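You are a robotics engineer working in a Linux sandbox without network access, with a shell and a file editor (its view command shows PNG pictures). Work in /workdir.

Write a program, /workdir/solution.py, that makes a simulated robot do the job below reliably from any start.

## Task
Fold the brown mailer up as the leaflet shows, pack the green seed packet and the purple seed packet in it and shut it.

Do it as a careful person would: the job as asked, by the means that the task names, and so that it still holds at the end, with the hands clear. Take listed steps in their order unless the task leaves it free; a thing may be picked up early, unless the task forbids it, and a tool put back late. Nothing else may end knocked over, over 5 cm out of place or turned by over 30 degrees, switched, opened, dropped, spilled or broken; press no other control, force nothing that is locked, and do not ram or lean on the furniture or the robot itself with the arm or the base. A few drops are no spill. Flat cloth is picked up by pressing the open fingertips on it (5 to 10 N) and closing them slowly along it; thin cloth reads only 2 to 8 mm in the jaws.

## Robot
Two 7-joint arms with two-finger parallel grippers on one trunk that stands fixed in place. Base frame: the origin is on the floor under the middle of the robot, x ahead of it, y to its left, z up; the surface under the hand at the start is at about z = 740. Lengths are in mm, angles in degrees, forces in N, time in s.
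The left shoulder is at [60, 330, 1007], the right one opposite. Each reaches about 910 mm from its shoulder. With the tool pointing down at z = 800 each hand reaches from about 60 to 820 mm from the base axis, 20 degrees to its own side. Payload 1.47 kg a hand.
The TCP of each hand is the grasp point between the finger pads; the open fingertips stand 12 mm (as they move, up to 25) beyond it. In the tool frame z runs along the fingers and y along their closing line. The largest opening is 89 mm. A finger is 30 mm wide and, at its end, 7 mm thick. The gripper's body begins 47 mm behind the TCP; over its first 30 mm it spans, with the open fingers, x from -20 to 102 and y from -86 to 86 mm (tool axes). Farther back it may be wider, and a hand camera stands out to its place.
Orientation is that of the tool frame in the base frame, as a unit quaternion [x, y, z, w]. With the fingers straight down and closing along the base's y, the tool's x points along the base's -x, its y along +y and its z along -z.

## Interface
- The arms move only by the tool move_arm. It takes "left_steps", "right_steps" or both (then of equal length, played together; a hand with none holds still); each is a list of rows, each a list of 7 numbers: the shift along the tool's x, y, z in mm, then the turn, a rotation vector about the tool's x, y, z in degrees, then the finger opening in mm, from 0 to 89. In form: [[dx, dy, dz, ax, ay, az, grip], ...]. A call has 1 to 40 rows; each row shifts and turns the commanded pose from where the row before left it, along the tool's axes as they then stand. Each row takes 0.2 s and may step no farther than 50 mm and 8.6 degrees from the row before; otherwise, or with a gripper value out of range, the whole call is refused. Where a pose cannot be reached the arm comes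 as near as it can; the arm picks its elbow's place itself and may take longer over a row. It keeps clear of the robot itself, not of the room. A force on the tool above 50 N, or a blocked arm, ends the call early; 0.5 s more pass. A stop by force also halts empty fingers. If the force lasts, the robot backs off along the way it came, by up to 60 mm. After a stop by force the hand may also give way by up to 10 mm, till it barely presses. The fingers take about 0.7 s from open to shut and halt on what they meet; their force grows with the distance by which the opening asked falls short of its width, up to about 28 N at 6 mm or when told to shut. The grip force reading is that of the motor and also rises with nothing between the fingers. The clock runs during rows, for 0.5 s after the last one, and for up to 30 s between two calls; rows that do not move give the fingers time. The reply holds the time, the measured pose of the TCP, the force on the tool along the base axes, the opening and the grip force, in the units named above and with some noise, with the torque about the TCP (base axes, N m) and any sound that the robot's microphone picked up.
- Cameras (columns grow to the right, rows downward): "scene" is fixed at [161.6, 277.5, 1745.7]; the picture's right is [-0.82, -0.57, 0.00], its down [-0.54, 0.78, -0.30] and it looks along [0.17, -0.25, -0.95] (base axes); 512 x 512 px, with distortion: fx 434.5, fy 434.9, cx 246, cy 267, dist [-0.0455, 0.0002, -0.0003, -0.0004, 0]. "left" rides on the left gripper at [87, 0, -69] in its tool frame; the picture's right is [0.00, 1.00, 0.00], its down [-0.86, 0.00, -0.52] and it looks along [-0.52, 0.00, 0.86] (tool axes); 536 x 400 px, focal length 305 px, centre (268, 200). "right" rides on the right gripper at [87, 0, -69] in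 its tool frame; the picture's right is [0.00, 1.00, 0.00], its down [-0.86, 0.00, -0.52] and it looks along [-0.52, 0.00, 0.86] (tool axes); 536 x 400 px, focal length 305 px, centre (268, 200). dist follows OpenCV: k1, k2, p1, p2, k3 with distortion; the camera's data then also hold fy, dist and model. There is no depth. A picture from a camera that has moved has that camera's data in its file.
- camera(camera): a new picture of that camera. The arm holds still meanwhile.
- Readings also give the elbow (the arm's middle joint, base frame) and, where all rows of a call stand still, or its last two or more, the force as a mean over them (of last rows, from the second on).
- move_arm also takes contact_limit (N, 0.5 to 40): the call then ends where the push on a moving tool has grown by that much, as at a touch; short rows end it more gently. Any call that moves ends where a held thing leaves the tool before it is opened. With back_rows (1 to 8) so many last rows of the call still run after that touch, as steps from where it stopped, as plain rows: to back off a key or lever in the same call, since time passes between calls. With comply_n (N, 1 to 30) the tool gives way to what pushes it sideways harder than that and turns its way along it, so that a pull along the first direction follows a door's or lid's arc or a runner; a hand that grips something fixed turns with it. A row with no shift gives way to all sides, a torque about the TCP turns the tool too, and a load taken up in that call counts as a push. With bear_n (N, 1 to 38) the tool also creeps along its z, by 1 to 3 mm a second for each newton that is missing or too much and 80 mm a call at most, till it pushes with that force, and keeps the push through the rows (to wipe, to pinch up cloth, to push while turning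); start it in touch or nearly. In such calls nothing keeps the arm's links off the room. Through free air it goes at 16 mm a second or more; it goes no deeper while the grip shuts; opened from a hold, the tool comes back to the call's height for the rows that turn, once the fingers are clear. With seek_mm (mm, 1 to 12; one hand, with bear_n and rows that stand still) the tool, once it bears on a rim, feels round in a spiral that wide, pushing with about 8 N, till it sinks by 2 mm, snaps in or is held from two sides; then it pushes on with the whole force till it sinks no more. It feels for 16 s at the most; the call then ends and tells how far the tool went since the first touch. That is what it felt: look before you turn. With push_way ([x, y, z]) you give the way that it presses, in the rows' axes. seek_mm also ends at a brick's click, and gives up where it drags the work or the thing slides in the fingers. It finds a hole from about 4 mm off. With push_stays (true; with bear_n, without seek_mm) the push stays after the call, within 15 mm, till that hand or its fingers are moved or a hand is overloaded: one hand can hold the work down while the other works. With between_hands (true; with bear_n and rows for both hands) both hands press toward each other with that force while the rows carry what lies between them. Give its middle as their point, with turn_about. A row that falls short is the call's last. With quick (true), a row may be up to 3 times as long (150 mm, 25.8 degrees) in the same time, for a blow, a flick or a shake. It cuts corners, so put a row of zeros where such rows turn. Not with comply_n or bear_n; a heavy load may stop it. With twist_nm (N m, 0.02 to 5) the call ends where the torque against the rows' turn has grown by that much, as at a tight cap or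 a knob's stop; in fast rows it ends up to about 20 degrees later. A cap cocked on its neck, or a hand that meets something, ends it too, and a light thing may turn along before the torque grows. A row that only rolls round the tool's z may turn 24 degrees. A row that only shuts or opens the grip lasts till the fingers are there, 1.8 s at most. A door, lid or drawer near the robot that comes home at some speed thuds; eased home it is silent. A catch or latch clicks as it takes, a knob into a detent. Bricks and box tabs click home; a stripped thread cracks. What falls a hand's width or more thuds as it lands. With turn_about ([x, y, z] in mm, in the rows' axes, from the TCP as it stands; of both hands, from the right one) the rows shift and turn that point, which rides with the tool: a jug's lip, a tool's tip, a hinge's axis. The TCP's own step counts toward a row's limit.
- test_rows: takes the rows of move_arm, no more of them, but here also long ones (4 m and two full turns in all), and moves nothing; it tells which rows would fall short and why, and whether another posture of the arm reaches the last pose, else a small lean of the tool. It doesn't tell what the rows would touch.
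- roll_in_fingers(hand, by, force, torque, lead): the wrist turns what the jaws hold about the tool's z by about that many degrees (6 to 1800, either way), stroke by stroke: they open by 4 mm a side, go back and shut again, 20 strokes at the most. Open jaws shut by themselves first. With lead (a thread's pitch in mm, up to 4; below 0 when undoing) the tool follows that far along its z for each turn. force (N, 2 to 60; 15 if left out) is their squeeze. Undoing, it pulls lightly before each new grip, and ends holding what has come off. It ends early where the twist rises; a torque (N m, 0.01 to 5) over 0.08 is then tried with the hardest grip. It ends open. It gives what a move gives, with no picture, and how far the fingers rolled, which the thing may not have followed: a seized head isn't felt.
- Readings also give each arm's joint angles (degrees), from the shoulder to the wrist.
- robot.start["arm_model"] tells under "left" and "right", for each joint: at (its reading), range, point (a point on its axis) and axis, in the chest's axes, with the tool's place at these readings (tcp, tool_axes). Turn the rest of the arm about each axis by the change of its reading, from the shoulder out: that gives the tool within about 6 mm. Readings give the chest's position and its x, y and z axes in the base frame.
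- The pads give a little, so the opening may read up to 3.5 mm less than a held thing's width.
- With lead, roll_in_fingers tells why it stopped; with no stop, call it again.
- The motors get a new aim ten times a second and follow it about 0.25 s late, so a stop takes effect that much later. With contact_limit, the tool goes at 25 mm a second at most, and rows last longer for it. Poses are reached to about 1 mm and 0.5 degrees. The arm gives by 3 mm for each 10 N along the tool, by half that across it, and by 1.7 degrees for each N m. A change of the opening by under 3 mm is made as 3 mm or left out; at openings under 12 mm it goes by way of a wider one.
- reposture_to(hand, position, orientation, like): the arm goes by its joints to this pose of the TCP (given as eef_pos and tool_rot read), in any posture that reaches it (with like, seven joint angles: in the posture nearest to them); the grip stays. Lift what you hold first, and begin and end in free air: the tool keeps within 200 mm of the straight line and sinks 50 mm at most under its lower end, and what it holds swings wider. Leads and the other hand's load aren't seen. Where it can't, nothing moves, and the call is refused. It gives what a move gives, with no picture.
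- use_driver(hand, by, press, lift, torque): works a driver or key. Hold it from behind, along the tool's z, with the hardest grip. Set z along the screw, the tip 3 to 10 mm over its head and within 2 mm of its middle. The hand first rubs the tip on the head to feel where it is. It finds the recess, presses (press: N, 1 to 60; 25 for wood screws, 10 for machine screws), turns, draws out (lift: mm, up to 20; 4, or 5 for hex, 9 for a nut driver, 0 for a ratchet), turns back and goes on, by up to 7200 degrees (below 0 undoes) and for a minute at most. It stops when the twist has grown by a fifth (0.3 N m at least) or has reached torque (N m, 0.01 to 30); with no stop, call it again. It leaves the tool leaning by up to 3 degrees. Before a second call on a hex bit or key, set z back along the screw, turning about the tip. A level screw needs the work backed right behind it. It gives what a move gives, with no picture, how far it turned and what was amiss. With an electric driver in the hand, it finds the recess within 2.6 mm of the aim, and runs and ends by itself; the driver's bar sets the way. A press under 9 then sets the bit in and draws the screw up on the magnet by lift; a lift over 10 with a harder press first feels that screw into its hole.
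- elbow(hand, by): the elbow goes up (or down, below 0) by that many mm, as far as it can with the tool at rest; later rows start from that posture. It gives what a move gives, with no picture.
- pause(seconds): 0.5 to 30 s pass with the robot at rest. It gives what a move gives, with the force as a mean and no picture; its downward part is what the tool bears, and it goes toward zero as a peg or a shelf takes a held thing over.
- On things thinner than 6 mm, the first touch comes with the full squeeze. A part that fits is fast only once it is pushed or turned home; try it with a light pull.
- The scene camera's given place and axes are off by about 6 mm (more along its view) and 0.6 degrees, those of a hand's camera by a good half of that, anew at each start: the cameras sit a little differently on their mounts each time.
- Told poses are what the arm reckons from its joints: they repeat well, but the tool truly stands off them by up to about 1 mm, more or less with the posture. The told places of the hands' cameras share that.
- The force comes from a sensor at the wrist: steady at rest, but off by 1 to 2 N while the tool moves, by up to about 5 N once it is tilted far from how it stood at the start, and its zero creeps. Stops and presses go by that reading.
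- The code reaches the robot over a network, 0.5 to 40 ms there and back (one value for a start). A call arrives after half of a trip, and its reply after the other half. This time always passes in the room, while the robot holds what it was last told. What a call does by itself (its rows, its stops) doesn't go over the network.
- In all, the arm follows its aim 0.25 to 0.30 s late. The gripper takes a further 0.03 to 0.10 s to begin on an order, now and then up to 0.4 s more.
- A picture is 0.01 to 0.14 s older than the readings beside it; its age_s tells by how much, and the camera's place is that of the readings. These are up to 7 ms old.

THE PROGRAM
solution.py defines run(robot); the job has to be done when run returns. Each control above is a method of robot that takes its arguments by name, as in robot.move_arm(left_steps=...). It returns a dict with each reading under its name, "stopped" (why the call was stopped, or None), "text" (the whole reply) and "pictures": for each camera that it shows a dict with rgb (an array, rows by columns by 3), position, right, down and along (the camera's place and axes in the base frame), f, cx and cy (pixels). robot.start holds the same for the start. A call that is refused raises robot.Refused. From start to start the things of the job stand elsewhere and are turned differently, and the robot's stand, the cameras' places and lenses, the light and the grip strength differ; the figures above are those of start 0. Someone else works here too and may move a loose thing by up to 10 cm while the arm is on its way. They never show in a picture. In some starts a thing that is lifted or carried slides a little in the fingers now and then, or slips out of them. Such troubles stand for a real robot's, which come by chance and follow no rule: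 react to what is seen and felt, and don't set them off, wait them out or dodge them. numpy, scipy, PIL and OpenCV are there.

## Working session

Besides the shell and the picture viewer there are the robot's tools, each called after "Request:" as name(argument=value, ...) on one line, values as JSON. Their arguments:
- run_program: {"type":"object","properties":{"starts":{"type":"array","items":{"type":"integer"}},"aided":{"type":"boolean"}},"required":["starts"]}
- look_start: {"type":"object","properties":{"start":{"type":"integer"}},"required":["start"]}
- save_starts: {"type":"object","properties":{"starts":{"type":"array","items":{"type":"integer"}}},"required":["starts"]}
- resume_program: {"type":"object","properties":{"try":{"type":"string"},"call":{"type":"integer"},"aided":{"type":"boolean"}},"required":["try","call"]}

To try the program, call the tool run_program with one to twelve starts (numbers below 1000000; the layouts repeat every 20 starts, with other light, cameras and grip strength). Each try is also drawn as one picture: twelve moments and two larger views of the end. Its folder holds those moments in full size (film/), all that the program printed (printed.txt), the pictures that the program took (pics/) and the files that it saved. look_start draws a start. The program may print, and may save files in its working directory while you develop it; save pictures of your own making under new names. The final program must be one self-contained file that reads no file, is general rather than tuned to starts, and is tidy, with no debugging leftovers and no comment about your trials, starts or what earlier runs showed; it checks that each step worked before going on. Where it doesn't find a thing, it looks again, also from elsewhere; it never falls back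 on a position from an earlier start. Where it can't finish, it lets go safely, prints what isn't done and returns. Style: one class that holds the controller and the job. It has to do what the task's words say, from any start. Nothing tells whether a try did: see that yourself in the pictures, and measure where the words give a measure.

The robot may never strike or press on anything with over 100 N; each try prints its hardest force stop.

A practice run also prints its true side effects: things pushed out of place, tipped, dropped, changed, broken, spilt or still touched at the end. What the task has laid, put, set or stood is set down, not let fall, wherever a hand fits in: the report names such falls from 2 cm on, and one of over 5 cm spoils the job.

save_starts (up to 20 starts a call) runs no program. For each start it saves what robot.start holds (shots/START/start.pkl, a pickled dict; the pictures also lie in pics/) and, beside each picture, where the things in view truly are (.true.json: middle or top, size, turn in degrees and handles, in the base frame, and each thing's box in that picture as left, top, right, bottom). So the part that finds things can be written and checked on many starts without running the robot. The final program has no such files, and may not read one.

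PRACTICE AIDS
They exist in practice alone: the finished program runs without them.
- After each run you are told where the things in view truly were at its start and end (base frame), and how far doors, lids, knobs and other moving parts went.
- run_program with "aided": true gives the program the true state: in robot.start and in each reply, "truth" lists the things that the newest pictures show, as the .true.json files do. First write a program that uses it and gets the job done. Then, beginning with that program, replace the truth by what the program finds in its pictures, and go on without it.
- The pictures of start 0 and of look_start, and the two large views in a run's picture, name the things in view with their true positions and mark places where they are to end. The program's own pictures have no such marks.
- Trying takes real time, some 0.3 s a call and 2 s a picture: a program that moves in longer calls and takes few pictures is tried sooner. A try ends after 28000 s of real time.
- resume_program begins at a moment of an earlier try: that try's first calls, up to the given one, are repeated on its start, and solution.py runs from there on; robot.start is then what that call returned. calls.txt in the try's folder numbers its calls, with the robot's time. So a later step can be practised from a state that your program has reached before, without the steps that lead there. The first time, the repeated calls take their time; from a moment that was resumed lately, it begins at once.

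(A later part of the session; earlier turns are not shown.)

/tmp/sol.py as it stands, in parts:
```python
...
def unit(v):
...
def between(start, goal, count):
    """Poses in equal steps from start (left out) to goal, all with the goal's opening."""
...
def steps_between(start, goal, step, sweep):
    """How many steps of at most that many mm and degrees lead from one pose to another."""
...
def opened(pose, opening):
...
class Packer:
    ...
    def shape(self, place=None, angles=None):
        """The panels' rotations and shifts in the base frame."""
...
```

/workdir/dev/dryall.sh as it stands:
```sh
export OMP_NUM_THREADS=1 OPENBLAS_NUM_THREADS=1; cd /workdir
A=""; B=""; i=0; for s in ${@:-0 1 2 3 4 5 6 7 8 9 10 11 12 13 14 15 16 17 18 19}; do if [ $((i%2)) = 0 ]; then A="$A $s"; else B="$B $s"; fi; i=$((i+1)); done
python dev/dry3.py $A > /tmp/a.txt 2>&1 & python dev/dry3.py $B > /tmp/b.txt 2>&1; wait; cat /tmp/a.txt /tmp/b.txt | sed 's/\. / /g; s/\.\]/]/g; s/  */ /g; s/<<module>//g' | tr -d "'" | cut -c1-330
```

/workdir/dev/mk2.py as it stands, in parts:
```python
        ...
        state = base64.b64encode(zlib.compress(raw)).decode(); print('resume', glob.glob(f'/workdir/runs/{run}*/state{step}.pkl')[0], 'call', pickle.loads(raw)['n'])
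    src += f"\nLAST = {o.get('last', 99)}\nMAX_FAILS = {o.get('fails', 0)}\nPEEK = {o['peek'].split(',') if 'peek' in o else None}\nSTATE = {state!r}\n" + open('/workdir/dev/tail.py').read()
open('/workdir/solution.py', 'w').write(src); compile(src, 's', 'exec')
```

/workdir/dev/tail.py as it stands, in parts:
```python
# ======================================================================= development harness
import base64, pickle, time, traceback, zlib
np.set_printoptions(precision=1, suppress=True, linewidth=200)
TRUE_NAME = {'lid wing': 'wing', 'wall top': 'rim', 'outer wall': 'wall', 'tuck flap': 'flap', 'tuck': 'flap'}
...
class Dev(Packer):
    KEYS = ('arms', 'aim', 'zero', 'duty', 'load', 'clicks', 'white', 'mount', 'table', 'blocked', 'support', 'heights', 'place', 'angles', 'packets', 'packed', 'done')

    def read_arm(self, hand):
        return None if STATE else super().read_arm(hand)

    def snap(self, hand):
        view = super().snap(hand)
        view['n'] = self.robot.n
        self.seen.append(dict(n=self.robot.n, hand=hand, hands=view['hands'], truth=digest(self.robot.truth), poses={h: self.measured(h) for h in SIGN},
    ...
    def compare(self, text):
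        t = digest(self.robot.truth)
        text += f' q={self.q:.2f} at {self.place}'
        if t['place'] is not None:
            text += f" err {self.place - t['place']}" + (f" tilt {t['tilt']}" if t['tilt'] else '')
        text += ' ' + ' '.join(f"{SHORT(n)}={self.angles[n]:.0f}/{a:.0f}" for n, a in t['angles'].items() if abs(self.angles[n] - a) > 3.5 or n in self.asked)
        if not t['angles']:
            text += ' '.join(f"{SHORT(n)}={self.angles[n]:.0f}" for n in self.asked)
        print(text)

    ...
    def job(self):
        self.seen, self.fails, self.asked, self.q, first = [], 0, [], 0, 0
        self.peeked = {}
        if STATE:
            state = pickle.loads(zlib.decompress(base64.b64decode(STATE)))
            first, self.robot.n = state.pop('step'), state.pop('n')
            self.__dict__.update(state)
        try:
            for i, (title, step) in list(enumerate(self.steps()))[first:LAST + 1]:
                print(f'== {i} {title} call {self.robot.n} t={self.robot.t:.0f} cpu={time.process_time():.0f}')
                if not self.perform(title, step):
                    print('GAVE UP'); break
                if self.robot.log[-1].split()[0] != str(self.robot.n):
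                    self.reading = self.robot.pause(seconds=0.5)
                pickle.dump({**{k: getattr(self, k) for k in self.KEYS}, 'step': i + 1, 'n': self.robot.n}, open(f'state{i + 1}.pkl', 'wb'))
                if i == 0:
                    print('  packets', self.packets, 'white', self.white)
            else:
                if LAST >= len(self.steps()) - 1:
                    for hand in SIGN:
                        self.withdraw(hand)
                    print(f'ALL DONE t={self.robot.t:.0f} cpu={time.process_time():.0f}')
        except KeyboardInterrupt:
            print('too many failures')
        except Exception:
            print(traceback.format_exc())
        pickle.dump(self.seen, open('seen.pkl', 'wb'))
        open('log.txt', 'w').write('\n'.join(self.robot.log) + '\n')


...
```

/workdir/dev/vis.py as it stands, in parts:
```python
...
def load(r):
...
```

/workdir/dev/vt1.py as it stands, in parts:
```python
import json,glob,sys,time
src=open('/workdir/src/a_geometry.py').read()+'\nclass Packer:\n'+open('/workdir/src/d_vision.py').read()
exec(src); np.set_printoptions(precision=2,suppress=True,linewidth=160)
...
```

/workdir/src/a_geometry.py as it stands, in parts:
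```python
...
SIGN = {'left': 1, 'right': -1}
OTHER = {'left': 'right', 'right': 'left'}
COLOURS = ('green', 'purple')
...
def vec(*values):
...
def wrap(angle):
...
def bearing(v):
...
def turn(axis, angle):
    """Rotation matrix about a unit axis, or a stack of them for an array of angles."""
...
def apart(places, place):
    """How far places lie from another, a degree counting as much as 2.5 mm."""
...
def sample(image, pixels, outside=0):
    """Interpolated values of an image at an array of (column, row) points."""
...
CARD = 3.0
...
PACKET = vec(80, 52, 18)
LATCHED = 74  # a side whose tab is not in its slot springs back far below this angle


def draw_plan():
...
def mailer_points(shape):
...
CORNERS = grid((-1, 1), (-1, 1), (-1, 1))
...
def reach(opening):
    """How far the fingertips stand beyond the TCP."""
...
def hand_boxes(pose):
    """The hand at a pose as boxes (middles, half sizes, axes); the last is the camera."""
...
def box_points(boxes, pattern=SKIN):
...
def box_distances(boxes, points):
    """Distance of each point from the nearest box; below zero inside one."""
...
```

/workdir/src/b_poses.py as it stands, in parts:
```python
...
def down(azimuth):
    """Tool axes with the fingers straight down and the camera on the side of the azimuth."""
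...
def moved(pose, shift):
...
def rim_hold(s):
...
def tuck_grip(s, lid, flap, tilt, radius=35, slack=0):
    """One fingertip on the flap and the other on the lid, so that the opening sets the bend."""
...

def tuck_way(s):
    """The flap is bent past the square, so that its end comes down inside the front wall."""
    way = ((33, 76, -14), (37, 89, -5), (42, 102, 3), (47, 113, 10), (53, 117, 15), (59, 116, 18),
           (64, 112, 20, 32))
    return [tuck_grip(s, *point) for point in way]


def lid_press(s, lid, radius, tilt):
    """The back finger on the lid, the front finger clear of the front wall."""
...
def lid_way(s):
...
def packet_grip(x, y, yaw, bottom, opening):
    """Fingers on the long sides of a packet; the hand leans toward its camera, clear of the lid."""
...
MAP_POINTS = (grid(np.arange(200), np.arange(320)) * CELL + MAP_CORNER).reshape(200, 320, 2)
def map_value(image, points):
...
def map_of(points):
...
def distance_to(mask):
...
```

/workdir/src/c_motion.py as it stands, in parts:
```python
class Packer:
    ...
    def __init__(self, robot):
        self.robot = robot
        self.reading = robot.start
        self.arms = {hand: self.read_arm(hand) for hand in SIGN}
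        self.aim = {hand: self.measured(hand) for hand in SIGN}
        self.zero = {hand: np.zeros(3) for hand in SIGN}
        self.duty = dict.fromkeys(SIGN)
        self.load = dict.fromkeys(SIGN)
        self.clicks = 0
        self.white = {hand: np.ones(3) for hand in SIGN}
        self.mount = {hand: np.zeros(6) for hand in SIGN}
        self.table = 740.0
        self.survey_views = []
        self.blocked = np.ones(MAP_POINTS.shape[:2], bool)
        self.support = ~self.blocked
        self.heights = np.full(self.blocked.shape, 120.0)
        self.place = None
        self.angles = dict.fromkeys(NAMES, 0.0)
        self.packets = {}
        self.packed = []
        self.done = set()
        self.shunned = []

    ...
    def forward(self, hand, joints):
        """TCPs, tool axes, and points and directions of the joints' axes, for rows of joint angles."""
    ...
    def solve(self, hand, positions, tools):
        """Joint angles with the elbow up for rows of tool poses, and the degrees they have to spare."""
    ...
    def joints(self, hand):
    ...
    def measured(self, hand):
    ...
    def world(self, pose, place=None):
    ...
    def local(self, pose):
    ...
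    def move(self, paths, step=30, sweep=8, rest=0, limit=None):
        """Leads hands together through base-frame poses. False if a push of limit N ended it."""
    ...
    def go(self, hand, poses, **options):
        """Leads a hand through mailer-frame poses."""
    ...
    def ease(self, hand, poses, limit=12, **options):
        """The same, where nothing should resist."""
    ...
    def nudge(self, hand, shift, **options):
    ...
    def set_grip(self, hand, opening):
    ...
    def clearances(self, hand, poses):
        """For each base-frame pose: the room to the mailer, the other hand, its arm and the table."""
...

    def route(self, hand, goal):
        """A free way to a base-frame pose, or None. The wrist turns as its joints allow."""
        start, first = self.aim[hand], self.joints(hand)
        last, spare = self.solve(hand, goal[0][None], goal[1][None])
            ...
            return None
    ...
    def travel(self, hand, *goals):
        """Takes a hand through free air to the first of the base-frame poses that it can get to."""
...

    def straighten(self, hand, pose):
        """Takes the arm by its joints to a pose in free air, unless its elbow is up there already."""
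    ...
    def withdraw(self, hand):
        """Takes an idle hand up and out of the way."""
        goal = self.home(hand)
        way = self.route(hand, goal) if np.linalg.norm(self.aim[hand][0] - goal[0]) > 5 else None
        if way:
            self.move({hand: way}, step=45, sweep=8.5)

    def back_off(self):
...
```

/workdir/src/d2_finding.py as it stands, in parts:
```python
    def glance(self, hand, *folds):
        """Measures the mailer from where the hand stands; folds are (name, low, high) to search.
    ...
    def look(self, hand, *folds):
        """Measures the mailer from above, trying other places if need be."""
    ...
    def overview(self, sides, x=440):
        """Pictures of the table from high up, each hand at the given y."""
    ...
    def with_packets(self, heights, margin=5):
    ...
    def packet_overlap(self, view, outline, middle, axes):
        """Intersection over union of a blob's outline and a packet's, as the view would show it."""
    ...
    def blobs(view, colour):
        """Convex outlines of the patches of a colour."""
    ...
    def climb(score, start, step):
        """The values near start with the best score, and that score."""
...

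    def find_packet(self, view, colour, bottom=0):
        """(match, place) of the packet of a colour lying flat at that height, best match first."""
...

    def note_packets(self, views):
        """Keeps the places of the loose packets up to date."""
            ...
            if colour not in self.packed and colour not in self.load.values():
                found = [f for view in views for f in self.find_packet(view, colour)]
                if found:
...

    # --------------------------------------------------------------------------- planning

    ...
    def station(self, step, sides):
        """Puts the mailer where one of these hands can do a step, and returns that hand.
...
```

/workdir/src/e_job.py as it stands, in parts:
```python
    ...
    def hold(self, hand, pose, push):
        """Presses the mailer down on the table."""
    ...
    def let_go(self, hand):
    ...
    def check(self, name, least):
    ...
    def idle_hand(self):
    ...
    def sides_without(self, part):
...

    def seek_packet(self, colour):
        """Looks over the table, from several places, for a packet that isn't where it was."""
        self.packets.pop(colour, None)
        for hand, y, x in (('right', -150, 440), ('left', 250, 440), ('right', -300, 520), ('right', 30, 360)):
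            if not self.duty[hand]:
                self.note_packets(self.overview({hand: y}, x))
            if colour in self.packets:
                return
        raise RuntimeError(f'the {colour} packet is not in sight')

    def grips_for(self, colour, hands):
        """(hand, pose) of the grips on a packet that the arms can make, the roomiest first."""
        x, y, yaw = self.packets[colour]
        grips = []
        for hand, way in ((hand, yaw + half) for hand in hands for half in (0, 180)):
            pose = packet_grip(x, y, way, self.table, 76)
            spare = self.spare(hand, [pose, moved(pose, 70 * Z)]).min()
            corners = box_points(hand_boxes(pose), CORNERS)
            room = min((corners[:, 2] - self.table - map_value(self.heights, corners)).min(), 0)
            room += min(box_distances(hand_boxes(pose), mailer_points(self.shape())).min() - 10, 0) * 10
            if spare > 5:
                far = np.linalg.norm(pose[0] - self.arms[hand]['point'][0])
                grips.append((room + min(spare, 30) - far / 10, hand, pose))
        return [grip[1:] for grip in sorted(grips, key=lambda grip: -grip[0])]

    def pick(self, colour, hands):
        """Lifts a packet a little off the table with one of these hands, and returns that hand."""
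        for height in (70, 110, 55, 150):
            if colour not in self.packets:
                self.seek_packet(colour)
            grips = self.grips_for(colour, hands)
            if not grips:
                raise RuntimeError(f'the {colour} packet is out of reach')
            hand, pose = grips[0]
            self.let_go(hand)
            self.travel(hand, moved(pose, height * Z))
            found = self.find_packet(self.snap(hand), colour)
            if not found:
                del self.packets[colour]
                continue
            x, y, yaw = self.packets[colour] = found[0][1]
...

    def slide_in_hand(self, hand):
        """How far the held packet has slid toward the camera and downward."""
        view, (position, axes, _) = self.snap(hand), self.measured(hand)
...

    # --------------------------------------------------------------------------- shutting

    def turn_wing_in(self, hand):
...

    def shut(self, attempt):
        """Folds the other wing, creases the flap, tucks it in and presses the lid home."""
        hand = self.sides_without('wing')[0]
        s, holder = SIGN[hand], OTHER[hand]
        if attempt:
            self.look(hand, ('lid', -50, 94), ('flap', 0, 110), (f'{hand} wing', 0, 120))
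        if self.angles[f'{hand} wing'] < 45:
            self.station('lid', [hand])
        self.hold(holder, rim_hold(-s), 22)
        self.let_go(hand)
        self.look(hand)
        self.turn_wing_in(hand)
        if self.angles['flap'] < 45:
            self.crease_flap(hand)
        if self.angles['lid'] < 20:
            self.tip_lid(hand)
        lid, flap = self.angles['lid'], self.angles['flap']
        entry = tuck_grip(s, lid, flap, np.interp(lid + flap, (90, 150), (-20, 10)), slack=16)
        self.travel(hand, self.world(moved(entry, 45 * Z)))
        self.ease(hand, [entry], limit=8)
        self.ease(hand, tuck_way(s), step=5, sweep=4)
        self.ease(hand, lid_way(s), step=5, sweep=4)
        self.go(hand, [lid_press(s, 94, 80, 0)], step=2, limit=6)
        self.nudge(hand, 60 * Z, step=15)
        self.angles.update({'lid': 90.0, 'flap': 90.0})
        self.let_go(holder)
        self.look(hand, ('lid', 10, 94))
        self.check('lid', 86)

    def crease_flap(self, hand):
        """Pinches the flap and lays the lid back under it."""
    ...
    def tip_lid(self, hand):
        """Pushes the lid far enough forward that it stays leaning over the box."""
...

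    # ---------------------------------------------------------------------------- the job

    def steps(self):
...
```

View /tmp/m.png

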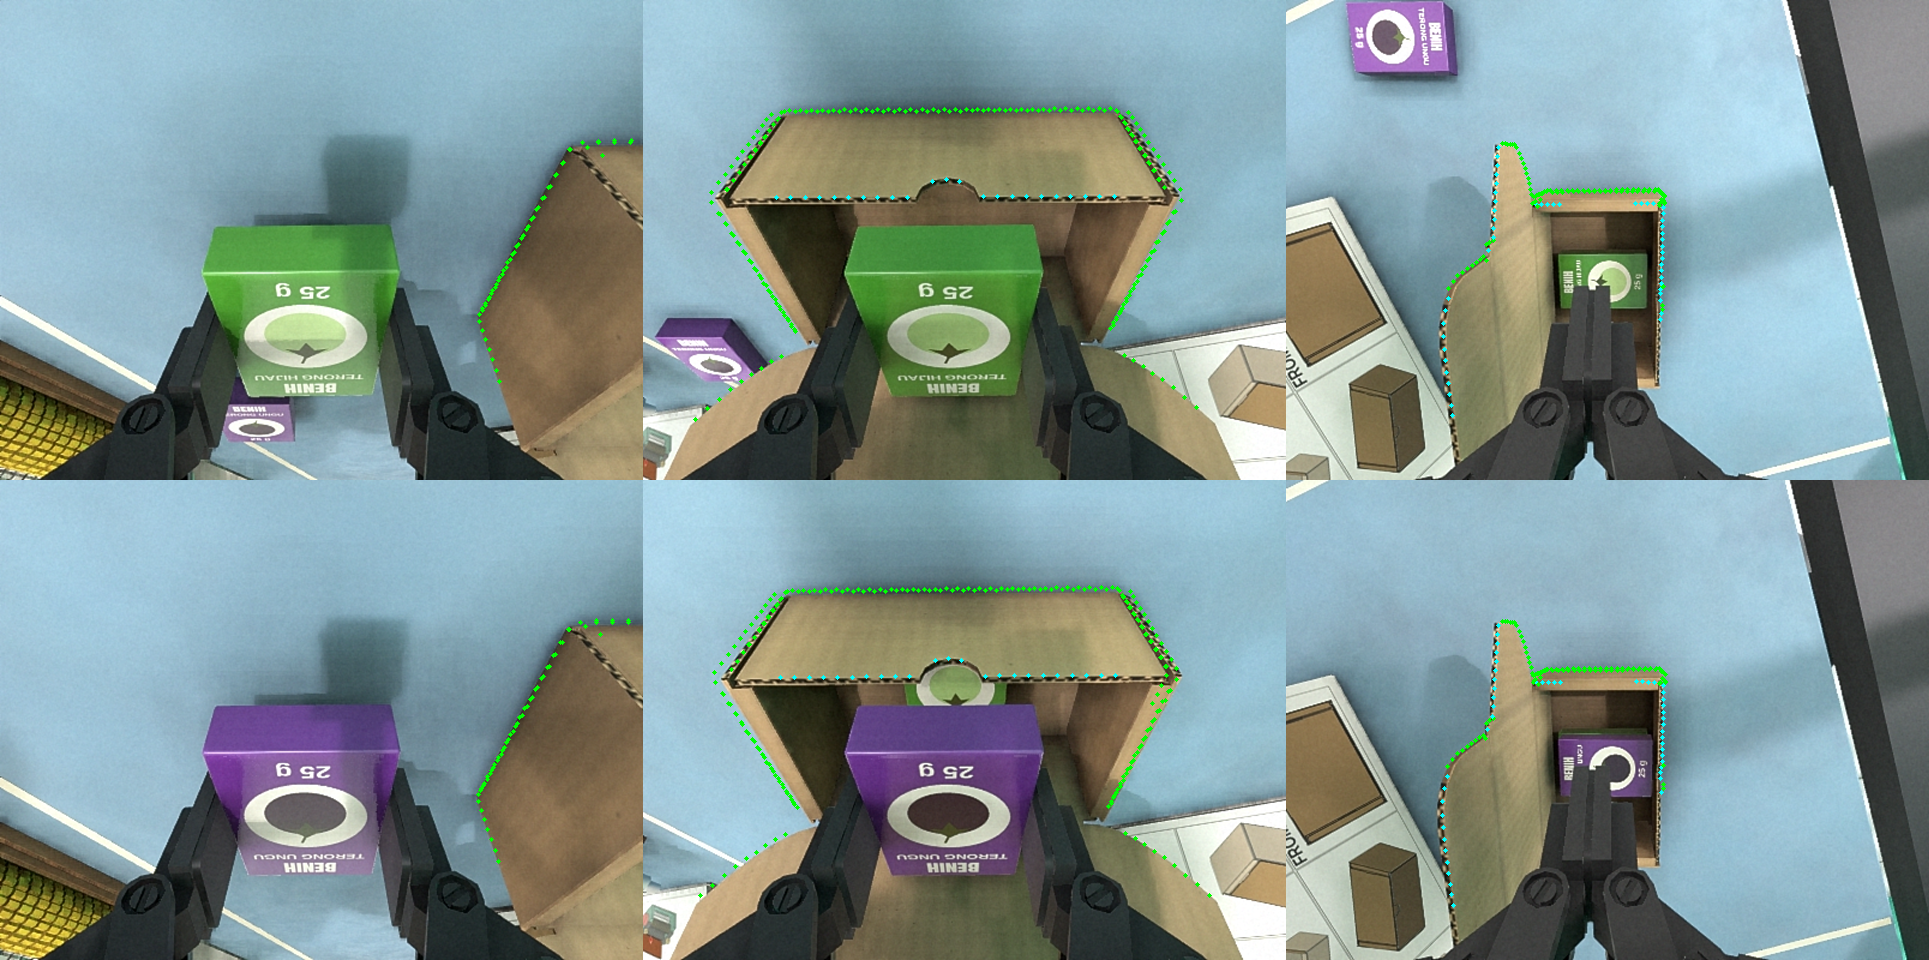

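```bash
cd /workdir; cp -r src /tmp/src_052; python - <<'E'
p='src/e_job.py'; s=open(p).read()
a=s.index("    def seek_packet(self, colour):"); b=s.index("    # --------------------------------------------------------------------------- shutting")
s=s[:a]+'''    def seek_packet(self, colour):
        """Looks over the table, from several places, for a packet that isn't where it was."""
        self.packets.pop(colour, None)
        for hand, y, x in (('right', -150, 440), ('left', 250, 440), ('right', -300, 520), ('right', 30, 360)):
            if not self.duty[hand]:
                self.note_packets(self.overview({hand: y}, x))
            if colour in self.packets:
                return
        raise RuntimeError(f'the {colour} packet is not in sight')

    def grips_for(self, colour, hands):
        """(hand, pose) of the grips on a packet that the arms can make, the roomiest first."""
        x, y, yaw = self.packets[colour]
        grips = []
        for hand, way in ((hand, yaw + half) for hand in hands for half in (0, 180)):
            pose = packet_grip(x, y, way, self.floor_at(x, y), 76)
            spare = self.spare(hand, [pose, moved(pose, 70 * Z)]).min()
            corners = box_points(hand_boxes(pose), CORNERS)
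            room = min((corners[:, 2] - self.table - map_value(self.heights, corners)).min(), 0)
            room += min(box_distances(hand_boxes(pose), mailer_points(self.shape())).min() - 10, 0) * 10
            if spare > 5:
                far = np.linalg.norm(pose[0] - self.arms[hand]['point'][0])
                grips.append((room + min(spare, 30) - far / 10, hand, pose))
        return [grip[1:] for grip in sorted(grips, key=lambda grip: -grip[0])]

    def pick(self, colour, hands):
        """Lifts a packet a little with one of these hands, and returns that hand."""
        for height in (70, 110, 55, 150):
            if colour not in self.packets:
                self.seek_packet(colour)
            grips = self.grips_for(colour, hands)
            if not grips:
                raise RuntimeError(f'the {colour} packet is out of reach')
            hand, pose = grips[0]
            self.let_go(hand)
            self.travel(hand, *(moved(pose, (height + more) * Z) for more in (0, 40)))
            found = self.find_packet(self.snap(hand), colour)
            if not found:
                del self.packets[colour]
                continue
            x, y, yaw = self.packets[colour] = found[0][1]
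            aimed = bearing(pose[1][:, 0])
            grip = packet_grip(x, y, aimed + wrap(2 * (yaw - aimed)) / 2, self.floor_at(x, y), 76)
            if np.linalg.norm(grip[0] - pose[0]) < 20:
                break
        else:
            raise RuntimeError(f'the {colour} packet does not keep its place')
        self.move({hand: [moved(grip, 30 * Z)]}, step=20)
        if not self.move({hand: [grip]}, limit=6):
            raise RuntimeError(f'the fingers met something at the {colour} packet')
        self.load[hand] = colour
        if abs(self.set_grip(hand, 44) - PACKET[1]) > 5:
            raise RuntimeError(f'the fingers missed the {colour} packet')
        self.seated = self.seat_in_hand(hand)
        self.move({hand: [moved(self.aim[hand], 28 * Z)]}, step=10)
        return hand

    def seat_in_hand(self, hand):
        """How far toward the camera and downward from the fingertips the held packet appears."""
        view, (position, axes, _) = self.snap(hand), self.measured(hand)
        level = axes @ turn(Y, 15)
        middle = position + reach(PACKET[1]) * axes[:, 2] - 2 * level[:, 2]
        patches = self.blobs(view, self.load[hand])
        if not patches or self.reading[hand + '_width'] < PACKET[1] - 6:
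            raise RuntimeError('the packet is no longer in the fingers')
        outline = max(patches, key=cv2.contourArea)

        def score(v):
            return self.packet_overlap(view, outline, middle + level @ vec(v[0], 0, v[1]), level @ turn(Y, v[2]))

        return self.climb(score, np.zeros(3), (5, 4, 6))[0][:2]

    def set_down(self, hand, grip, sunk):
        """Lowers the held packet toward a base-frame grip and lets it go. False if it rests too high."""
        if self.move({hand: [moved(grip, (10 + max(0, sunk)) * Z)]}, limit=4):
            self.move({hand: [moved(grip, -5 * Z)]}, step=3, limit=4)
        if self.measured(hand)[0][2] > grip[0][2] + 15 + max(0, sunk):
            self.move({hand: [moved(self.aim[hand], 12 * Z)]})
            return False
        self.set_grip(hand, 62)
        self.load[hand] = None
        self.move({hand: [moved(self.aim[hand], 75 * Z)]}, step=20)
        return True

    def park(self, colour, room, place):
        """Moves a packet to a free spot; room maps the distance from what must stay clear."""
        hand = self.pick(colour, SIGN)
        taken = self.with_packets(self.heights) > 0
        room = np.minimum.reduce([room, distance_to(taken), distance_to(~self.support) + 10,
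                                  distance_to(map_of(mailer_points(self.shape())))])
        spots = MAP_POINTS[::3, ::3][room[::3, ::3] > 60]
        worth = np.minimum(np.linalg.norm(spots - place[:2], axis=1), 380) \\
            - 0.3 * np.linalg.norm(spots - self.packets[colour][:2], axis=1)
        grips = [packet_grip(x, y, bearing(vec(x, y, 0) - self.arms[hand]['point'][0]) + aside, self.table + 6, 44)
                 for x, y in spots[np.argsort(-worth)][:90:3] for aside in (0, 45, -45, 90, -90)]
        goals = [moved(grip, 22 * Z) for grip, room in zip(grips, self.clearances(hand, grips)) if room.min() > 0]
        self.travel(hand, *goals[:20])
        self.set_down(hand, moved(self.aim[hand], -28 * Z), 10)
        self.packets[colour] = vec(*self.aim[hand][0][:2], bearing(self.aim[hand][1][:, 0]))
        self.note_packets([self.snap(hand)])

    def pack(self, attempt):
        """Lays the next packet in the middle of the box, the second on the first."""
        colour = next(c for c in COLOURS if c not in self.packed)
        if attempt:
            self.look(self.idle_hand())
        if colour not in self.packets:
            self.seek_packet(colour)
        hands = sorted({hand for hand, _ in self.grips_for(colour, SIGN)},
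                       key=lambda h: -SIGN[h] * (self.packets[colour][1] - self.place[1]))
        inside = self.in_box(*self.packets[colour][:2])
        hand = hands[0] if inside and hands else self.station('pack', hands[:1] or ['right'])
        for h in SIGN:
            self.let_go(h)
        self.look(OTHER[hand])
        self.pick(colour, [hand])
        self.glance(OTHER[hand])
        self.withdraw(OTHER[hand])
        if not inside:
            self.travel(hand, *(self.world(packet_grip(0, 165 * SIGN[hand], 180, z, 44)) for z in (28, 75)))
        self.lay_in(hand)
        self.packets.pop(colour)
        self.look(hand)
        self.note_packets([self.snap(hand)], 0.7)
        if colour not in self.packets or np.abs(self.in_mailer(*self.packets[colour][:2]) / (12, 35)).max() > 1:
            raise RuntimeError(f'the {colour} packet does not lie in the middle of the box')
        self.packed.append(colour)

    def lay_in(self, hand):
        """Sets the held packet down in the box, clear of where the flap will come."""
        for _ in range(4):
            along, sunk = self.seat_in_hand(hand) - self.seated
            self.travel(hand, self.world(packet_grip(along - 12, 0, 180, 82 + max(0, sunk), 44)))
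            place = self.place
            if self.glance(hand) and apart(self.place, place) > 15:
                continue
            along, sunk = self.seat_in_hand(hand) - self.seated
            grip = self.world(packet_grip(2 + along, 0, 180, self.floor_at(*self.place[:2]) - self.table, 44))
            self.move({hand: [moved(grip, (self.aim[hand][0][2] - grip[0][2]) * Z)]})
            if self.set_down(hand, grip, sunk):
                return
        raise RuntimeError('the packet does not go in')

'''+s[b:]
a=s.index("    def shut(self, attempt):"); b=s.index("    def crease_flap(self, hand):")
s=s[:a]+'''    def shut(self, attempt):
        """Folds the other wing, creases the flap, tucks it in and presses the lid home."""
        hand = self.sides_without('wing')[0]
        s, holder = SIGN[hand], OTHER[hand]
        if attempt:
            self.look(hand, ('lid', -50, 94))
        if attempt and self.angles['lid'] < TUCKED:
            self.look(hand, ('flap', 0, 110), (f'{hand} wing', 0, 120))
        if self.angles[f'{hand} wing'] < 45:
            self.station('lid', [hand])
        self.hold(holder, rim_hold(-s), 22)
        self.let_go(hand)
        self.look(hand)
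        if self.angles['lid'] < TUCKED:
            self.turn_wing_in(hand)
            if self.angles['flap'] < 45:
                self.crease_flap(hand)
            if self.angles['lid'] < 20:
                self.tip_lid(hand)
            self.tuck(hand)
        else:
            self.travel(hand, self.world(moved(lid_press(s, 70, 80, 0), 25 * Z)))
        self.press_lid(hand)
        self.let_go(holder)
        self.look(hand, ('lid', 10, 94))
        self.check('lid', TUCKED)
        self.angles['lid'] = 90.0

'''+s[b:]
s=s.replace('''    # ---------------------------------------------------------------------------- the job
''','''    def tuck(self, hand):
        """Guides the flap in behind the front wall while the lid comes down."""
        s, lid, flap = SIGN[hand], self.angles['lid'], self.angles['flap']
        entry = tuck_grip(s, lid, flap, np.interp(lid + flap, (90, 150), (-20, 10)), slack=16)
        self.travel(hand, self.world(moved(entry, 45 * Z)))
        self.ease(hand, [entry], limit=8)
        self.ease(hand, tuck_way(s, lid), step=5, sweep=4)
        self.ease(hand, lid_way(s), step=5, sweep=4)

    def press_lid(self, hand):
        """The height at which the finger comes to rest tells whether the lid is flush."""
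        home = lid_press(SIGN[hand], 93, 80, 0)
        for limit in (6, 9):
            self.go(hand, [home], step=3, limit=limit)
            gap = self.local(self.measured(hand))[0][2] - home[0][2]
            if gap < 6:
                break
        self.nudge(hand, 60 * Z, step=15)
        self.angles.update({'lid': 90.0, 'flap': 90.0})
        if gap >= 6:
            raise RuntimeError('the lid does not go home')

    # ---------------------------------------------------------------------------- the job
''')
open(p,'w').write(s)

p='src/b_poses.py'; s=open(p).read()
s=s.replace("def tuck_way(s):","def tuck_way(s, lid=0):")
s=s.replace("    return [tuck_grip(s, *point) for point in way]","    return [tuck_grip(s, *point) for point in way if point[0] > min(lid, 50) - 3]")
open(p,'w').write(s)

p='src/a_geometry.py'; s=open(p).read()
s=s.replace("LATCHED = 74  # a side whose tab is not in its slot springs back far below this angle\n",
"LATCHED = 74  # a side whose tab is not in its slot springs back far below this angle\nTUCKED = 68  # and a lid whose flap is not inside the box, below this\n")
open(p,'w').write(s)

p='src/c_motion.py'; s=open(p).read()
s=s.replace("        self.clicks = 0\n","        self.seated = np.zeros(2)\n        self.clicks = 0\n")
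open(p,'w').write(s)

p='src/d2_finding.py'; s=open(p).read()
a=s.index("    def find_packet(self"); b=s.index("    # --------------------------------------------------------------------------- planning")
s=s[:a]+'''    def in_mailer(self, x, y):
        return (turn(Z, -self.place[2]) @ vec(x - self.place[0], y - self.place[1], 0))[:2]

    def in_box(self, x, y):
        return bool(np.all(np.abs(self.in_mailer(x, y)) < (49, 72)))

    def floor_at(self, x, y):
        """The height of what a packet lies on there."""
        return self.table + self.in_box(x, y) * (CARD + PACKET[2] * len(self.packed))

    def find_packet(self, view, colour, least=0.84):
        """(match, place) for each packet of a colour that a view shows lying flat, the best first."""
        found = []
        for outline in self.blobs(view, colour):
            corners = outline.reshape(-1, 2)
            middle = corners.mean(0)
            ray = vec(*(middle - (view['cx'], view['cy'])) / view['f'], 1) @ view['axes']
            x, y = self.place[:2]
            for _ in range(2):
                z = self.floor_at(x, y) + PACKET[2] / 2
                x, y, _ = view['position'] + ray * (z - view['position'][2]) / min(ray[2], -0.1)
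            ring = middle + (corners - middle) * 1.25
            if sum(sample(view[key], ring) for key in ('table', 'card')).mean() < 0.5 and not self.in_box(x, y):
                continue

            def score(v):
                return self.packet_overlap(view, outline, vec(v[0], v[1], z), turn(Z, v[2]))

            start = max((vec(x, y, yaw) for yaw in range(0, 180, 20)), key=score)
            if score(start) > 0.4:
                place, match = self.climb(score, start, (6, 6, 10))
                found.append((match, place))
        return sorted((f for f in found if f[0] > least), key=lambda f: -f[0])

    def note_packets(self, views, least=0.84):
        """Keeps the places of the loose packets up to date."""
        for colour in COLOURS:
            if colour not in self.packed and colour not in self.load.values():
                found = [f for view in views for f in self.find_packet(view, colour, least)]
                if found:
                    self.packets[colour] = max(found, key=lambda f: f[0])[1]

'''+s[b:]
open(p,'w').write(s)

p='dev/tail.py'; s=open(p).read()
s=s.replace("""    def slide_in_hand(self, hand):
        r = super().slide_in_hand(hand)""","""    def seat_in_hand(self, hand):
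        r = super().seat_in_hand(hand)""")
s=s.replace("if abs(self.angles[n] - a) > 3.5 or n in self.asked)","if abs(self.angles[n] - a) > (7 if n.endswith(('rim', 'inner wall')) else 3.5) or n in self.asked)")
open(p,'w').write(s)
E
cat dev/dry3.py; cat dev/dry2.py | head -60
```

```text
exec(open('/workdir/dev/dry2.py').read())
import inspect, traceback
SH={0:(0,0),1:(0,-200),2:(100,-100),3:(0,-200),4:(0,-100),5:(50,0),6:(0,-150),7:(0,0),8:(50,0),9:(0,-100),10:(50,-200),11:(50,-150),12:(100,-50),13:(0,-200),14:(50,-150),15:(50,-200),16:(100,-50),17:(100,-100),18:(100,-100),19:(100,0)}
def layout(s):
    things=[t for f in glob.glob(f'/workdir/shots/{s}/pics/*.true.json') for t in json.load(open(f))['things']]
    m=[t for t in things if t['name']=='brown mailer'][0]; P={tuple(t['centre'][:2]):t['yaw']+90 for t in things if t['name']=='seed packet'}
    d=SH[s]
    for t in things:
        if t['name']=='drive brush': d=(t['centre'][0]-436,t['centre'][1]+173)
    return vec(*m['centre'][:2],wrap(m['yaw']+90)),[vec(*k,v) for k,v in P.items()],d
class F2(Fake):
    def width(s,h,g):
        if g==44: return 52
        if g==0: return 10 if s.c.duty[h] is None and 'fold_side' in s.where else 3
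        return g
    def move_arm(s,left_steps=None,right_steps=None,**k):
        s.where=[f.function for f in inspect.stack(0)[1:9] if f.function not in('move','go','nudge','ease','travel','<module>')]
        r=None; t=s.t+.5+.2*len(left_steps or right_steps)
        n=len(left_steps or right_steps)
        for i in range(0,n,3):
            r=super().move_arm(left_steps and left_steps[i:i+3],right_steps and right_steps[i:i+3])
            B={h:hand_boxes(s.P[h]) for h in SIGN}; L={h:s.c.forearm(h,s.q[h][None])[0] for h in SIGN}
            gap=min(box_distances(B['left'],box_points(B['right'])).min(),box_distances(B['right'],box_points(B['left'])).min())
            arm=arm_room(B['left'],L['left'],B['right'],L['right'])
            pts=np.vstack([box_points(b,CORNERS) for b in B.values()]); H=map_value(s.c.heights,pts); ob=(pts[:,2]-740-H)[H>0].min(initial=99)
            for key,v in (('gap',gap),('arm',arm),('obst',ob)):
                if v<s.mins.get(key,(1e9,))[0]: s.mins[key]=(round(v),'<'.join(s.where[:3]))
        s.t=t; return r
class Dry(Packer):
    def glance(s,h,*f): return True
    def bear(s,*a,**k): pass
    def hold(s,*a): super().hold(*a); return -0.9
    def snap(s,h): return None
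    def note_packets(s,v): pass
    def find_packet(s,v,c,b=0): return [(1,s.packets[c])]
    def slide_in_hand(s,h): return 0,0
    def lift_edge(s,*a): super().lift_edge(*a); return True
    def travel(s,h,*g):
        try: super().travel(h,*g)
        except RuntimeError:
            for goal in g[:2]:
                print('   from',s.local(s.aim[h])[0],s.joints(h),'to',s.local(goal)[0],s.solve(h,goal[0][None],goal[1][None]),*s.clearances(h,[s.aim[h],goal]),'other',s.local(s.aim[OTHER[h]])[0],s.duty)
            raise
    def bring(s,p): s.notes.append(f'bring{p}{"".join(h[0] for h in s.carriers(p))}'); super().bring(p)
    def station(s,*a): t=time.time(); h=super().station(*a); s.notes.append(f'{a[0]}:{h[0]}'); return h
    def park(s,c,*a): p=s.packets[c]; super().park(c,*a); s.notes.append(f'PARK{p}->{s.packets[c]}')
def make(n):
    place,P,d=layout(n); c=Dry(F2(pickle.load(open(f'/workdir/shots/{n}/start.pkl','rb')))); c.robot.attach(c); c.robot.where=[]; c.robot.mins={}
    st=pickle.load(open(glob.glob('/workdir/runs/042_start0/state1.pkl')[0],'rb'))
    for h in SIGN: c.straighten(h,c.home(h)); c.robot.P[h]=list(c.aim[h])
    sh=lambda a: np.roll(a,(round(d[0]/5),round(d[1]/5)),(0,1))
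    c.blocked,c.support=sh(st['blocked']),sh(st['support']); c.blocked[:30]=False; c.heights=c.height_map(0); c.place=place
    c.packets=dict(zip(COLOURS,P+[vec(600,-60+d[1],0),vec(300,-60+d[1],0)])); c.notes=[]; return c,d,len(P)
if __name__=='__main__':
  for n in map(int,sys.argv[1:]):
    c,d,k=make(n); t0=time.time(); print(f'--- {n} {c.place}',end='')
    try:
        for title,step in c.steps()[1:]: step(0)
    except Exception as e:
        print('  FAIL',title,str(e),' < '.join(f'{f.name}:{f.lineno}' for f in traceback.extract_tb(e.__traceback__)[:0:-1]))
    print('  ',' '.join(c.notes).replace('bring',''),end=''); print('  ',{k:v for k,v in c.robot.mins.items() if v[0]<{'gap':5,'arm':10,'obst':-10}[k]},f't={c.robot.t:.0f} cpu={time.time()-t0:.0f}',flush=True)
"""dry2.py START|RUN [first step]: kinematic dry run of src with stubbed vision and forces"""
import sys, pickle, glob, time, json
sys.path.insert(0,'/workdir/dev')
src = ''.join(open(f'/workdir/src/{n}.py').read() for n in ('a_geometry', 'b_poses', 'c_motion', 'd2_finding', 'd_vision', 'e_job'))
open('/tmp/sol.py','w').write(src); exec(compile(src,'/tmp/sol.py','exec')); np.set_printoptions(precision=1, suppress=True, linewidth=200)
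class Fake:
    class Refused(Exception): pass
    def __init__(s, start):
        s.start = start; s.t = 0; s.n = 0; s.warn=[]
    def attach(s, c):
        s.c = c; s.P = {h: list(c.aim[h]) for h in SIGN}; s.q = {h: vec(*s.start[h + '_joint angles']) for h in SIGN}
    def rep(s):
        d = {'stopped': None, 'text': '', 'time_s': s.t}; s.n += 1
        for h, (p, R, g) in s.P.items():
            d.update({h + '_eef_pos': p, h + '_tool_rot': Rotation.from_matrix(R).as_quat(), h + '_width': s.width(h, g), h + '_wrist_force': [0, 0, 0], h + '_joint angles': s.q[h]})
        return d
    def width(s, h, g):
        return g
    def move_arm(s, left_steps=None, right_steps=None, **k):
        for h, rows in (('left', left_steps), ('right', right_steps)):
            way = []
            for r in rows or []:
                assert np.linalg.norm(r[:3]) <= 50 and np.linalg.norm(r[3:6]) <= 8.6 and 0 <= r[6] <= 89, r
                p, R, g = s.P[h]; s.P[h] = [p + R @ vec(*r[:3]), R @ Rotation.from_rotvec(r[3:6], degrees=True).as_matrix(), r[6]]; way.append(s.P[h])
            if rows:
                q, spare = s.c.solve(h, np.array([w[0] for w in way]), np.array([w[1] for w in way]))
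                jump = np.abs(np.diff(np.vstack([s.q[h], q])[:, 6])).max()
                if spare.min() < 2 or jump > 100:
                    import inspect
                    print('   IK', h, round(spare.min()), round(jump), q[spare.argmin()], [f.function for f in inspect.stack(0)[2:6]])
                s.q[h] = q[-1]
        s.t += .5 + .2 * len(left_steps or right_steps); return s.rep()
    def reposture_to(s, hand, position, orientation, like=None):
        s.t += 3; s.q[hand] = vec(*like); return s.rep()
    def pause(s, seconds): s.t += seconds; return s.rep()
def starter(s):
    c = Packer(Fake(pickle.load(open(f'/workdir/shots/{s}/start.pkl', 'rb')))); c.robot.attach(c); return c
```

```bash
cd /workdir; python - <<'E'
p='src/d2_finding.py'; s=open(p).read()
s=s.replace("def find_packet(self, view, colour, least=0.84):","def find_packet(self, view, colour):")
s=s.replace("""                found.append((match, place))
        return sorted((f for f in found if f[0] > least), key=lambda f: -f[0])""","""                if match > (0.7 if self.in_box(x, y) else 0.84):
                    found.append((match, place))
        return sorted(found, key=lambda f: -f[0])""")
s=s.replace("def note_packets(self, views, least=0.84):","def note_packets(self, views):").replace("self.find_packet(view, colour, least)","self.find_packet(view, colour)")
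open(p,'w').write(s)
p='src/e_job.py'; s=open(p).read()
s=s.replace("""        self.note_packets([self.snap(hand)], 0.7)
""","""        self.set_grip(hand, 89)
        self.note_packets([self.snap(hand)])
""")
open(p,'w').write(s)
p='dev/dry3.py'; s=open(p).read()
s=s.replace("    def slide_in_hand(s,h): return 0,0\n","    def seat_in_hand(s,h): return np.zeros(2)\n")
s=s.replace("    def note_packets(s,v): pass\n","    def note_packets(s,v):\n        for c in COLOURS: s.packets.setdefault(c,s.place.copy())\n")
open(p,'w').write(s)
E
time bash dev/dryall.sh
```

```text
--- 0 [304 152 -1] IK right 1 3 [ 37.8 58.2 0 22.7 15.9 111.8 142.1] [move, travel, travel, look]
 [325 145 0]lr front:r [385 190 -10]r back:r ears:l [400 190 0]r ears:r [400 220 -40]l side:l [400 220 -10]l side:r pack:r pack:r [400 115 20]l lid:r wing:l lid:r {} t=751 cpu=33
--- 2 [457 101 26] [460 130 10]lr front:r back:l ears:r ears:l [460 115 20]r side:l [430 130 0]r side:r pack:r pack:r [430 100 10]l lid:r wing:l lid:r {} t=737 cpu=25
--- 4 [373 126 12] front:r back:l [400 145 10]l ears:r [400 145 0]l ears:l side:r [400 40 10]l side:l [400 70 -10]r pack:r pack:r [430 70 10]l lid:r wing:l lid:r {} t=732 cpu=28
--- 6 [354 115 -20] from [-10.6 47.6 238.2] [ 36.3 -13.6 0 129.2 -16.3 73.4 132.6] to [ 83.3 149.4 97.2] (array([[-10.5, 12.3, 0 , 131.4, 53.1, 60.4, 132 ]]), array([43])) [ 65.5 37.1 56.2 212.2] [ 17.9 178.1 214.1 27.6] other [-49 -46.3 51.4] {left: None, right: pinch}
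 FAIL turn the other two ears in the left hand finds no free way travel:833 < travel:40 < turn_ears_in:1513 < fold_ears:1501
 front:r [355 115 0]l back:l [370 115 0]l ears:r [400 115 0]l ears:l {} t=242 cpu=9
--- 8 [431 212 7] front:r [415 205 10]l back:l ears:r ears:l [490 250 40]r side:l [430 220 -10]r side:r pack:r pack:r [430 100 10]l lid:r wing:l lid:r {} t=702 cpu=31
--- 10 [436 16 -13] front:r [400 25 0]l back:l ears:r [415 25 0]l ears:l [415 40 0]r side:r [415 -35 10]l side:l [415 -5 -20]l pack:r pack:r [445 -35 -10]l lid:l wing:r lid:l {} t=742 cpu=24
--- 12 [486 199 -30] from [ 334.8 -554.5 330 ] [-18.5 -38.1 0 133.2 -0 84.9 -18.5] to [-71.1 -30 83.9] (array([[63.4, 43.2, 0 , 78.4, -2.8, 59 , 14.9]]), array([54])) [544.3 493.2 481 205.7] [68.8 54.2 28.6 71.7] other [39.9 -0 14.1] {left: press, right: None}
 FAIL fold the front wall up the right hand finds no free way travel:833 < travel:40 < fold_front:1413
 [430 220 -40]lr front:r {} t=40 cpu=2
--- 14 [407 93 -28] [400 100 -10]lr front:r [400 100 0]l back:l ears:r ears:l [430 100 20]r side:l [430 100 0]r side:r [430 100 -10]l pack:r pack:r [430 100 10]l lid:r wing:l lid:r {obst: (-35, pick<pack)} t=747 cpu=23
--- 16 [494 169 -3] [475 145 0]lr front:r [460 145 0]l back:l ears:r ears:l [445 115 20]r side:l [415 160 0]r side:r pack:r pack:r [430 100 10]l lid:r wing:l lid:r {} t=743 cpu=24
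--- 18 [428 153 -24] [430 160 0]lr front:r back:l ears:r ears:l [430 115 20]r side:l [430 115 0]r side:r [430 130 0]l pack:r pack:r [430 100 10]l lid:r wing:l lid:r {} t=747 cpu=23
--- 1 [348 59 -11] from [ 109.8 -177.5 56.5] [ 16.2 29 0 105.4 -6.7 59.7 -18.7] to [ -5.8 -165 56.5] (array([[ 25.3, 5 , 0 , 146.6, -31.6, 20.5, -105.7]]), array([15.5])) [ 13.9 545.2 548.3 31.9] [ 38.8 455.8 489.1 31.9] other [-309.8 339.5 330 ] {left: None, right: None}
 from [ 109.8 -177.5 56.5] [ 16.2 29 0 105.4 -6.7 59.7 -18.7] to [ -5.8 -165 103.5] (array([[ 26.9, -2.9, 0 , 146.1, -23.4, 28.4, -113.2]]), array([23.4])) [ 13.9 545.2 548.3 31.9] [ 25.5 453.4 476.7 78.9] other [-309.8 339.5 330 ] {left: None, right: None}
 FAIL pack the purple packet the right hand finds no free way travel:833 < travel:40 < pack:1724
 front:r [355 55 0]l back:l [355 70 0]l ears:r [385 55 -10]l ears:l [400 70 -10]r side:r [505 -50 20]l side:l [505 -5 -20]r pack:r pack:r {} t=580 cpu=21
--- 3 [352 25 36] [355 25 20]lr front:l [355 25 10]r back:r [415 25 0]r ears:l ears:r [415 40 0]l side:r [415 -50 10]l side:l [415 -5 -20]l pack:r pack:r [445 -35 -10]l lid:l wing:r lid:l {obst: (-35, pick<pack)} t=752 cpu=28
--- 5 [425 211 32] [430 235 20]lr front:r [400 235 0]l back:l ears:r ears:l [490 250 40]r side:l [415 235 -10]r side:r pack:r pack:r [400 115 20]l lid:r wing:l lid:r {} t=742 cpu=36
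--- 7 [341 143 2] IK right 1 3 [ 37.8 58.2 0 22.7 15.9 111.8 142.1] [move, travel, travel, look]
 front:r [385 190 -10]r back:r ears:l [400 220 0]r ears:r [400 220 -40]l side:l [400 220 -10]l side:r pack:r pack:r [400 115 20]l lid:r wing:l lid:r {} t=729 cpu=32
--- 9 [308 130 12] [325 130 10]lr front:r [340 130 0]r back:l [370 85 -10]l ears:r [400 100 0]l ears:l [400 115 0]r side:r [385 40 10]l side:l [385 70 -10]r pack:r pack:r [430 70 10]l lid:r wing:l lid:r {obst: (-84, pick<pack)} t=800 cpu=27
--- 11 [420 81 -29] [415 85 -10]lr front:r [400 85 0]l back:l ears:r [400 100 0]l ears:l [385 55 10]r side:l [385 70 0]r side:r [385 70 -10]l pack:r pack:r [430 70 10]l lid:r wing:l lid:r {} t=761 cpu=24
--- 13 [366 72 10] [370 70 0]lr front:r back:l [385 70 0]l ears:r [415 55 0]l ears:l side:r [415 -50 10]l side:l [415 -5 -20]l pack:r pack:r [445 -35 -10]l lid:l wing:r lid:l {obst: (-13, set_grip<pick<pack)} t=760 cpu=24
--- 15 [470 44 61] [385 40 20]lr front:l [415 40 10]r back:l [430 70 0]l ears:r [445 55 0]l ears:l side:r [475 -20 20]l side:l [475 10 -20]r pack:r pack:r [475 -35 -10]r lid:l wing:r lid:l {} t=772 cpu=24
--- 17 [439 147 60] [460 175 10]lr front:r PARK[397 -29 76]->[ 373.5 -220.6 -105 ] [445 160 10]l back:l ears:r [445 145 10]l ears:l [475 160 30]r side:l [430 145 0]r side:r pack:r pack:r [430 100 10]l lid:r wing:l lid:r {obst: (-28, set_grip<set_down<park)} t=778 cpu=24
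--- 19 [499 180 42] [475 205 20]lr front:r [460 205 0]l back:l ears:r ears:l [445 190 -10]r side:r [475 175 30]l side:l [475 175 20]r pack:r pack:r [430 100 10]l lid:r wing:l lid:r {} t=767 cpu=24
real	4m23.613s
user	7m23.790s
sys	0m31.302s
```

```bash
cd /workdir; python - <<'E'
p='src/c_motion.py'; s=open(p).read()
a=s.index("    def route(self, hand, goal):"); b=s.index("    def straighten(self")
s=s[:a]+'''    def detours(self, hand, start, goal, free, thorough):
        """Ways to try: (pose after the start, pose before the goal, least height, bulge between them)."""
        homeward = unit((self.arms[hand]['point'][0] - (start[0] + goal[0]) / 2) * (0.3, 1, 0))
        if not thorough:
            for back, height, aside in ((0, 0, 0), (0, 110, 0), (0, 180, 0), (70, 0, 0), (70, 180, 0), (0, 260, 0),
                                        (0, 180, 110), (70, 260, 0), (70, 180, 110), (0, 260, 110), (70, 260, 110)):
                out, into = (moved(p, -back * (p[0][2] < self.table + 180) * p[1][:, 2]) for p in (start, goal))
                yield out, into, height, aside * homeward
            return
        chance = np.random.default_rng(0)
        shifts = chance.uniform((-150, -150, 0), (150, 150, 120), (30, 3))
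        outs, intos = ([end] + [moved(end, shift) for shift in shifts if free([end, moved(end, shift)])]
                       for end in (start, goal))
        for _ in range(80):
            yield (outs[chance.integers(len(outs))], intos[chance.integers(len(intos))],
                   chance.choice((0, 0, 180, 260, 320)), chance.uniform(0, 150) * homeward + chance.uniform(0, 60) * Z)

    def route(self, hand, goal, thorough=False):
        """A free way to a base-frame pose, or None. The wrist turns as its joints allow."""
        start, first = self.aim[hand], self.joints(hand)
        last, spare = self.solve(hand, goal[0][None], goal[1][None])
        at_start, at_goal = self.clearances(hand, [start, goal])
        if spare[0] < 3 or (at_goal[:3] < (0, 0, 12)).any():
            return None

        def free(way):
            # A hand that starts or ends in a tight spot may be as close on its way out or in.
            poses = [p for a, b in zip(way, way[1:]) for p in between(a, b, steps_between(a, b, 25, 15))]
            for pose, room in zip(poses, self.clearances(hand, poses)):
                allowed = [ends - 3 + 0.15 * np.linalg.norm(pose[0] - end[0])
                           for ends, end in ((at_start, start), (at_goal, goal))]
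                if (room < np.minimum(14, np.minimum(*allowed))).any():
                    return False
            return True

        shares = np.linspace(0, 1, 11)
        tools = self.forward(hand, first + shares[:, None] * (last - first))[1]
        tools = [start[1], *Rotation.from_matrix(tools[1:-1]).as_matrix(), goal[1]]
        for out, into, height, bulge in self.detours(hand, start, goal, free, thorough):
            a, b = (p + max(0, self.table + height - p[2]) * Z for p in (out[0], into[0]))
            way = [(a + k * (b - a) + min(1, 4 * k, 4 - 4 * k) * bulge, tool, goal[2] if k else start[2])
                   for k, tool in zip(shares, tools)]
            way = [start, out, *way, into, goal]
            if free(way):
                return [pose for before, pose in zip(way, way[1:])
                        if np.linalg.norm(pose[0] - before[0]) > 0.1 or pose[1] is not before[1]] or [goal]
        return None

    def travel(self, hand, *goals):
        """Takes a hand through free air to the first of the base-frame poses that it can get to."""
        for thorough in (False, False, True):
            way = next(filter(None, (self.route(hand, goal, thorough) for goal in goals)), None)
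            if way:
                self.move({hand: way}, step=25 if self.load[hand] else 45, sweep=8.5)
                self.straighten(hand, way[-1])
                self.aim[hand] = opened(self.measured(hand), way[-1][2])
                return
            if not self.duty[OTHER[hand]]:
                self.withdraw(OTHER[hand])
        if self.place is not None:
            self.shunned.append(self.place)
        raise RuntimeError(f'the {hand} hand finds no free way')

'''+s[b:]
s=s.replace("""        way = self.route(hand, goal) if np.linalg.norm(self.aim[hand][0] - goal[0]) > 5 else None
        if way:
            self.move({hand: way}, step=45, sweep=8.5)
""","""        if np.linalg.norm(self.aim[hand][0] - goal[0]) > 5:
            way = self.route(hand, goal) or self.route(hand, goal, thorough=True)
            self.move({hand: way or []}, step=45, sweep=8.5)
""")
open(p,'w').write(s)
E
time bash dev/dryall.sh 6 12 1 9
```

```text
--- 6 [354 115 -20] front:r [355 115 0]l back:l [370 115 0]l ears:r [400 115 0]l ears:l side:r [400 -5 10]l side:l [400 -5 -20]l pack:r pack:r [445 -35 -10]l lid:l wing:r lid:l {obst: (-14, turn_ears_in<fold_ears)} t=724 cpu=25
--- 1 [348 59 -11] front:r [355 55 0]l back:l [355 70 0]l ears:r [385 55 -10]l ears:l [400 70 -10]r side:r [505 -50 20]l side:l [505 -5 -20]r pack:r pack:r [475 -35 -10]r lid:l wing:r lid:l {} t=749 cpu=29
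--- 12 [486 199 -30] [430 220 -40]lr front:r [430 220 -10]l back:l [430 220 0]l ears:r [430 205 0]l ears:l [490 250 40]r side:l [430 220 -10]r side:r pack:r pack:r [430 100 10]l lid:r wing:l lid:r {} t=759 cpu=33
--- 9 [308 130 12] [325 130 10]lr front:r [340 130 0]r back:l [370 85 -10]l ears:r [400 100 0]l ears:l [400 115 0]r side:r [385 40 10]l side:l [385 70 -10]r pack:r pack:r [430 70 10]l lid:r wing:l lid:r {obst: (-84, pick<pack)} t=800 cpu=27
real	0m59.516s
user	1m45.218s
sys	0m7.677s
```

```bash
cd /workdir; python - <<'E'
p='dev/tail.py'; s=open(p).read()
s=s.replace("import base64, pickle, time, traceback, zlib\n","""import base64, builtins, pickle, time, traceback, zlib
NOTES = []


def print(*a):
    text = ' '.join(map(str, a)); NOTES.append(text)
    if not text.startswith(('  [', '==', '  calib', '  packets', '    ')) or 'FAILS' in text or 'park' in text or 'thud' in text or ('stopped=' in text and 'held thing' not in text and 'stopped=None' not in text):
        builtins.print(text[:200])

""")
s=s.replace("        pickle.dump(self.seen,","        open('notes.txt', 'w').write('\\n'.join(NOTES) + '\\n')\n        pickle.dump(self.seen,")
s=s.replace("'packed', 'done')","'packed', 'done', 'seated')")
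open(p,'w').write(s)
E
python dev/mk2.py fails=4
```

```text
(no output)
```

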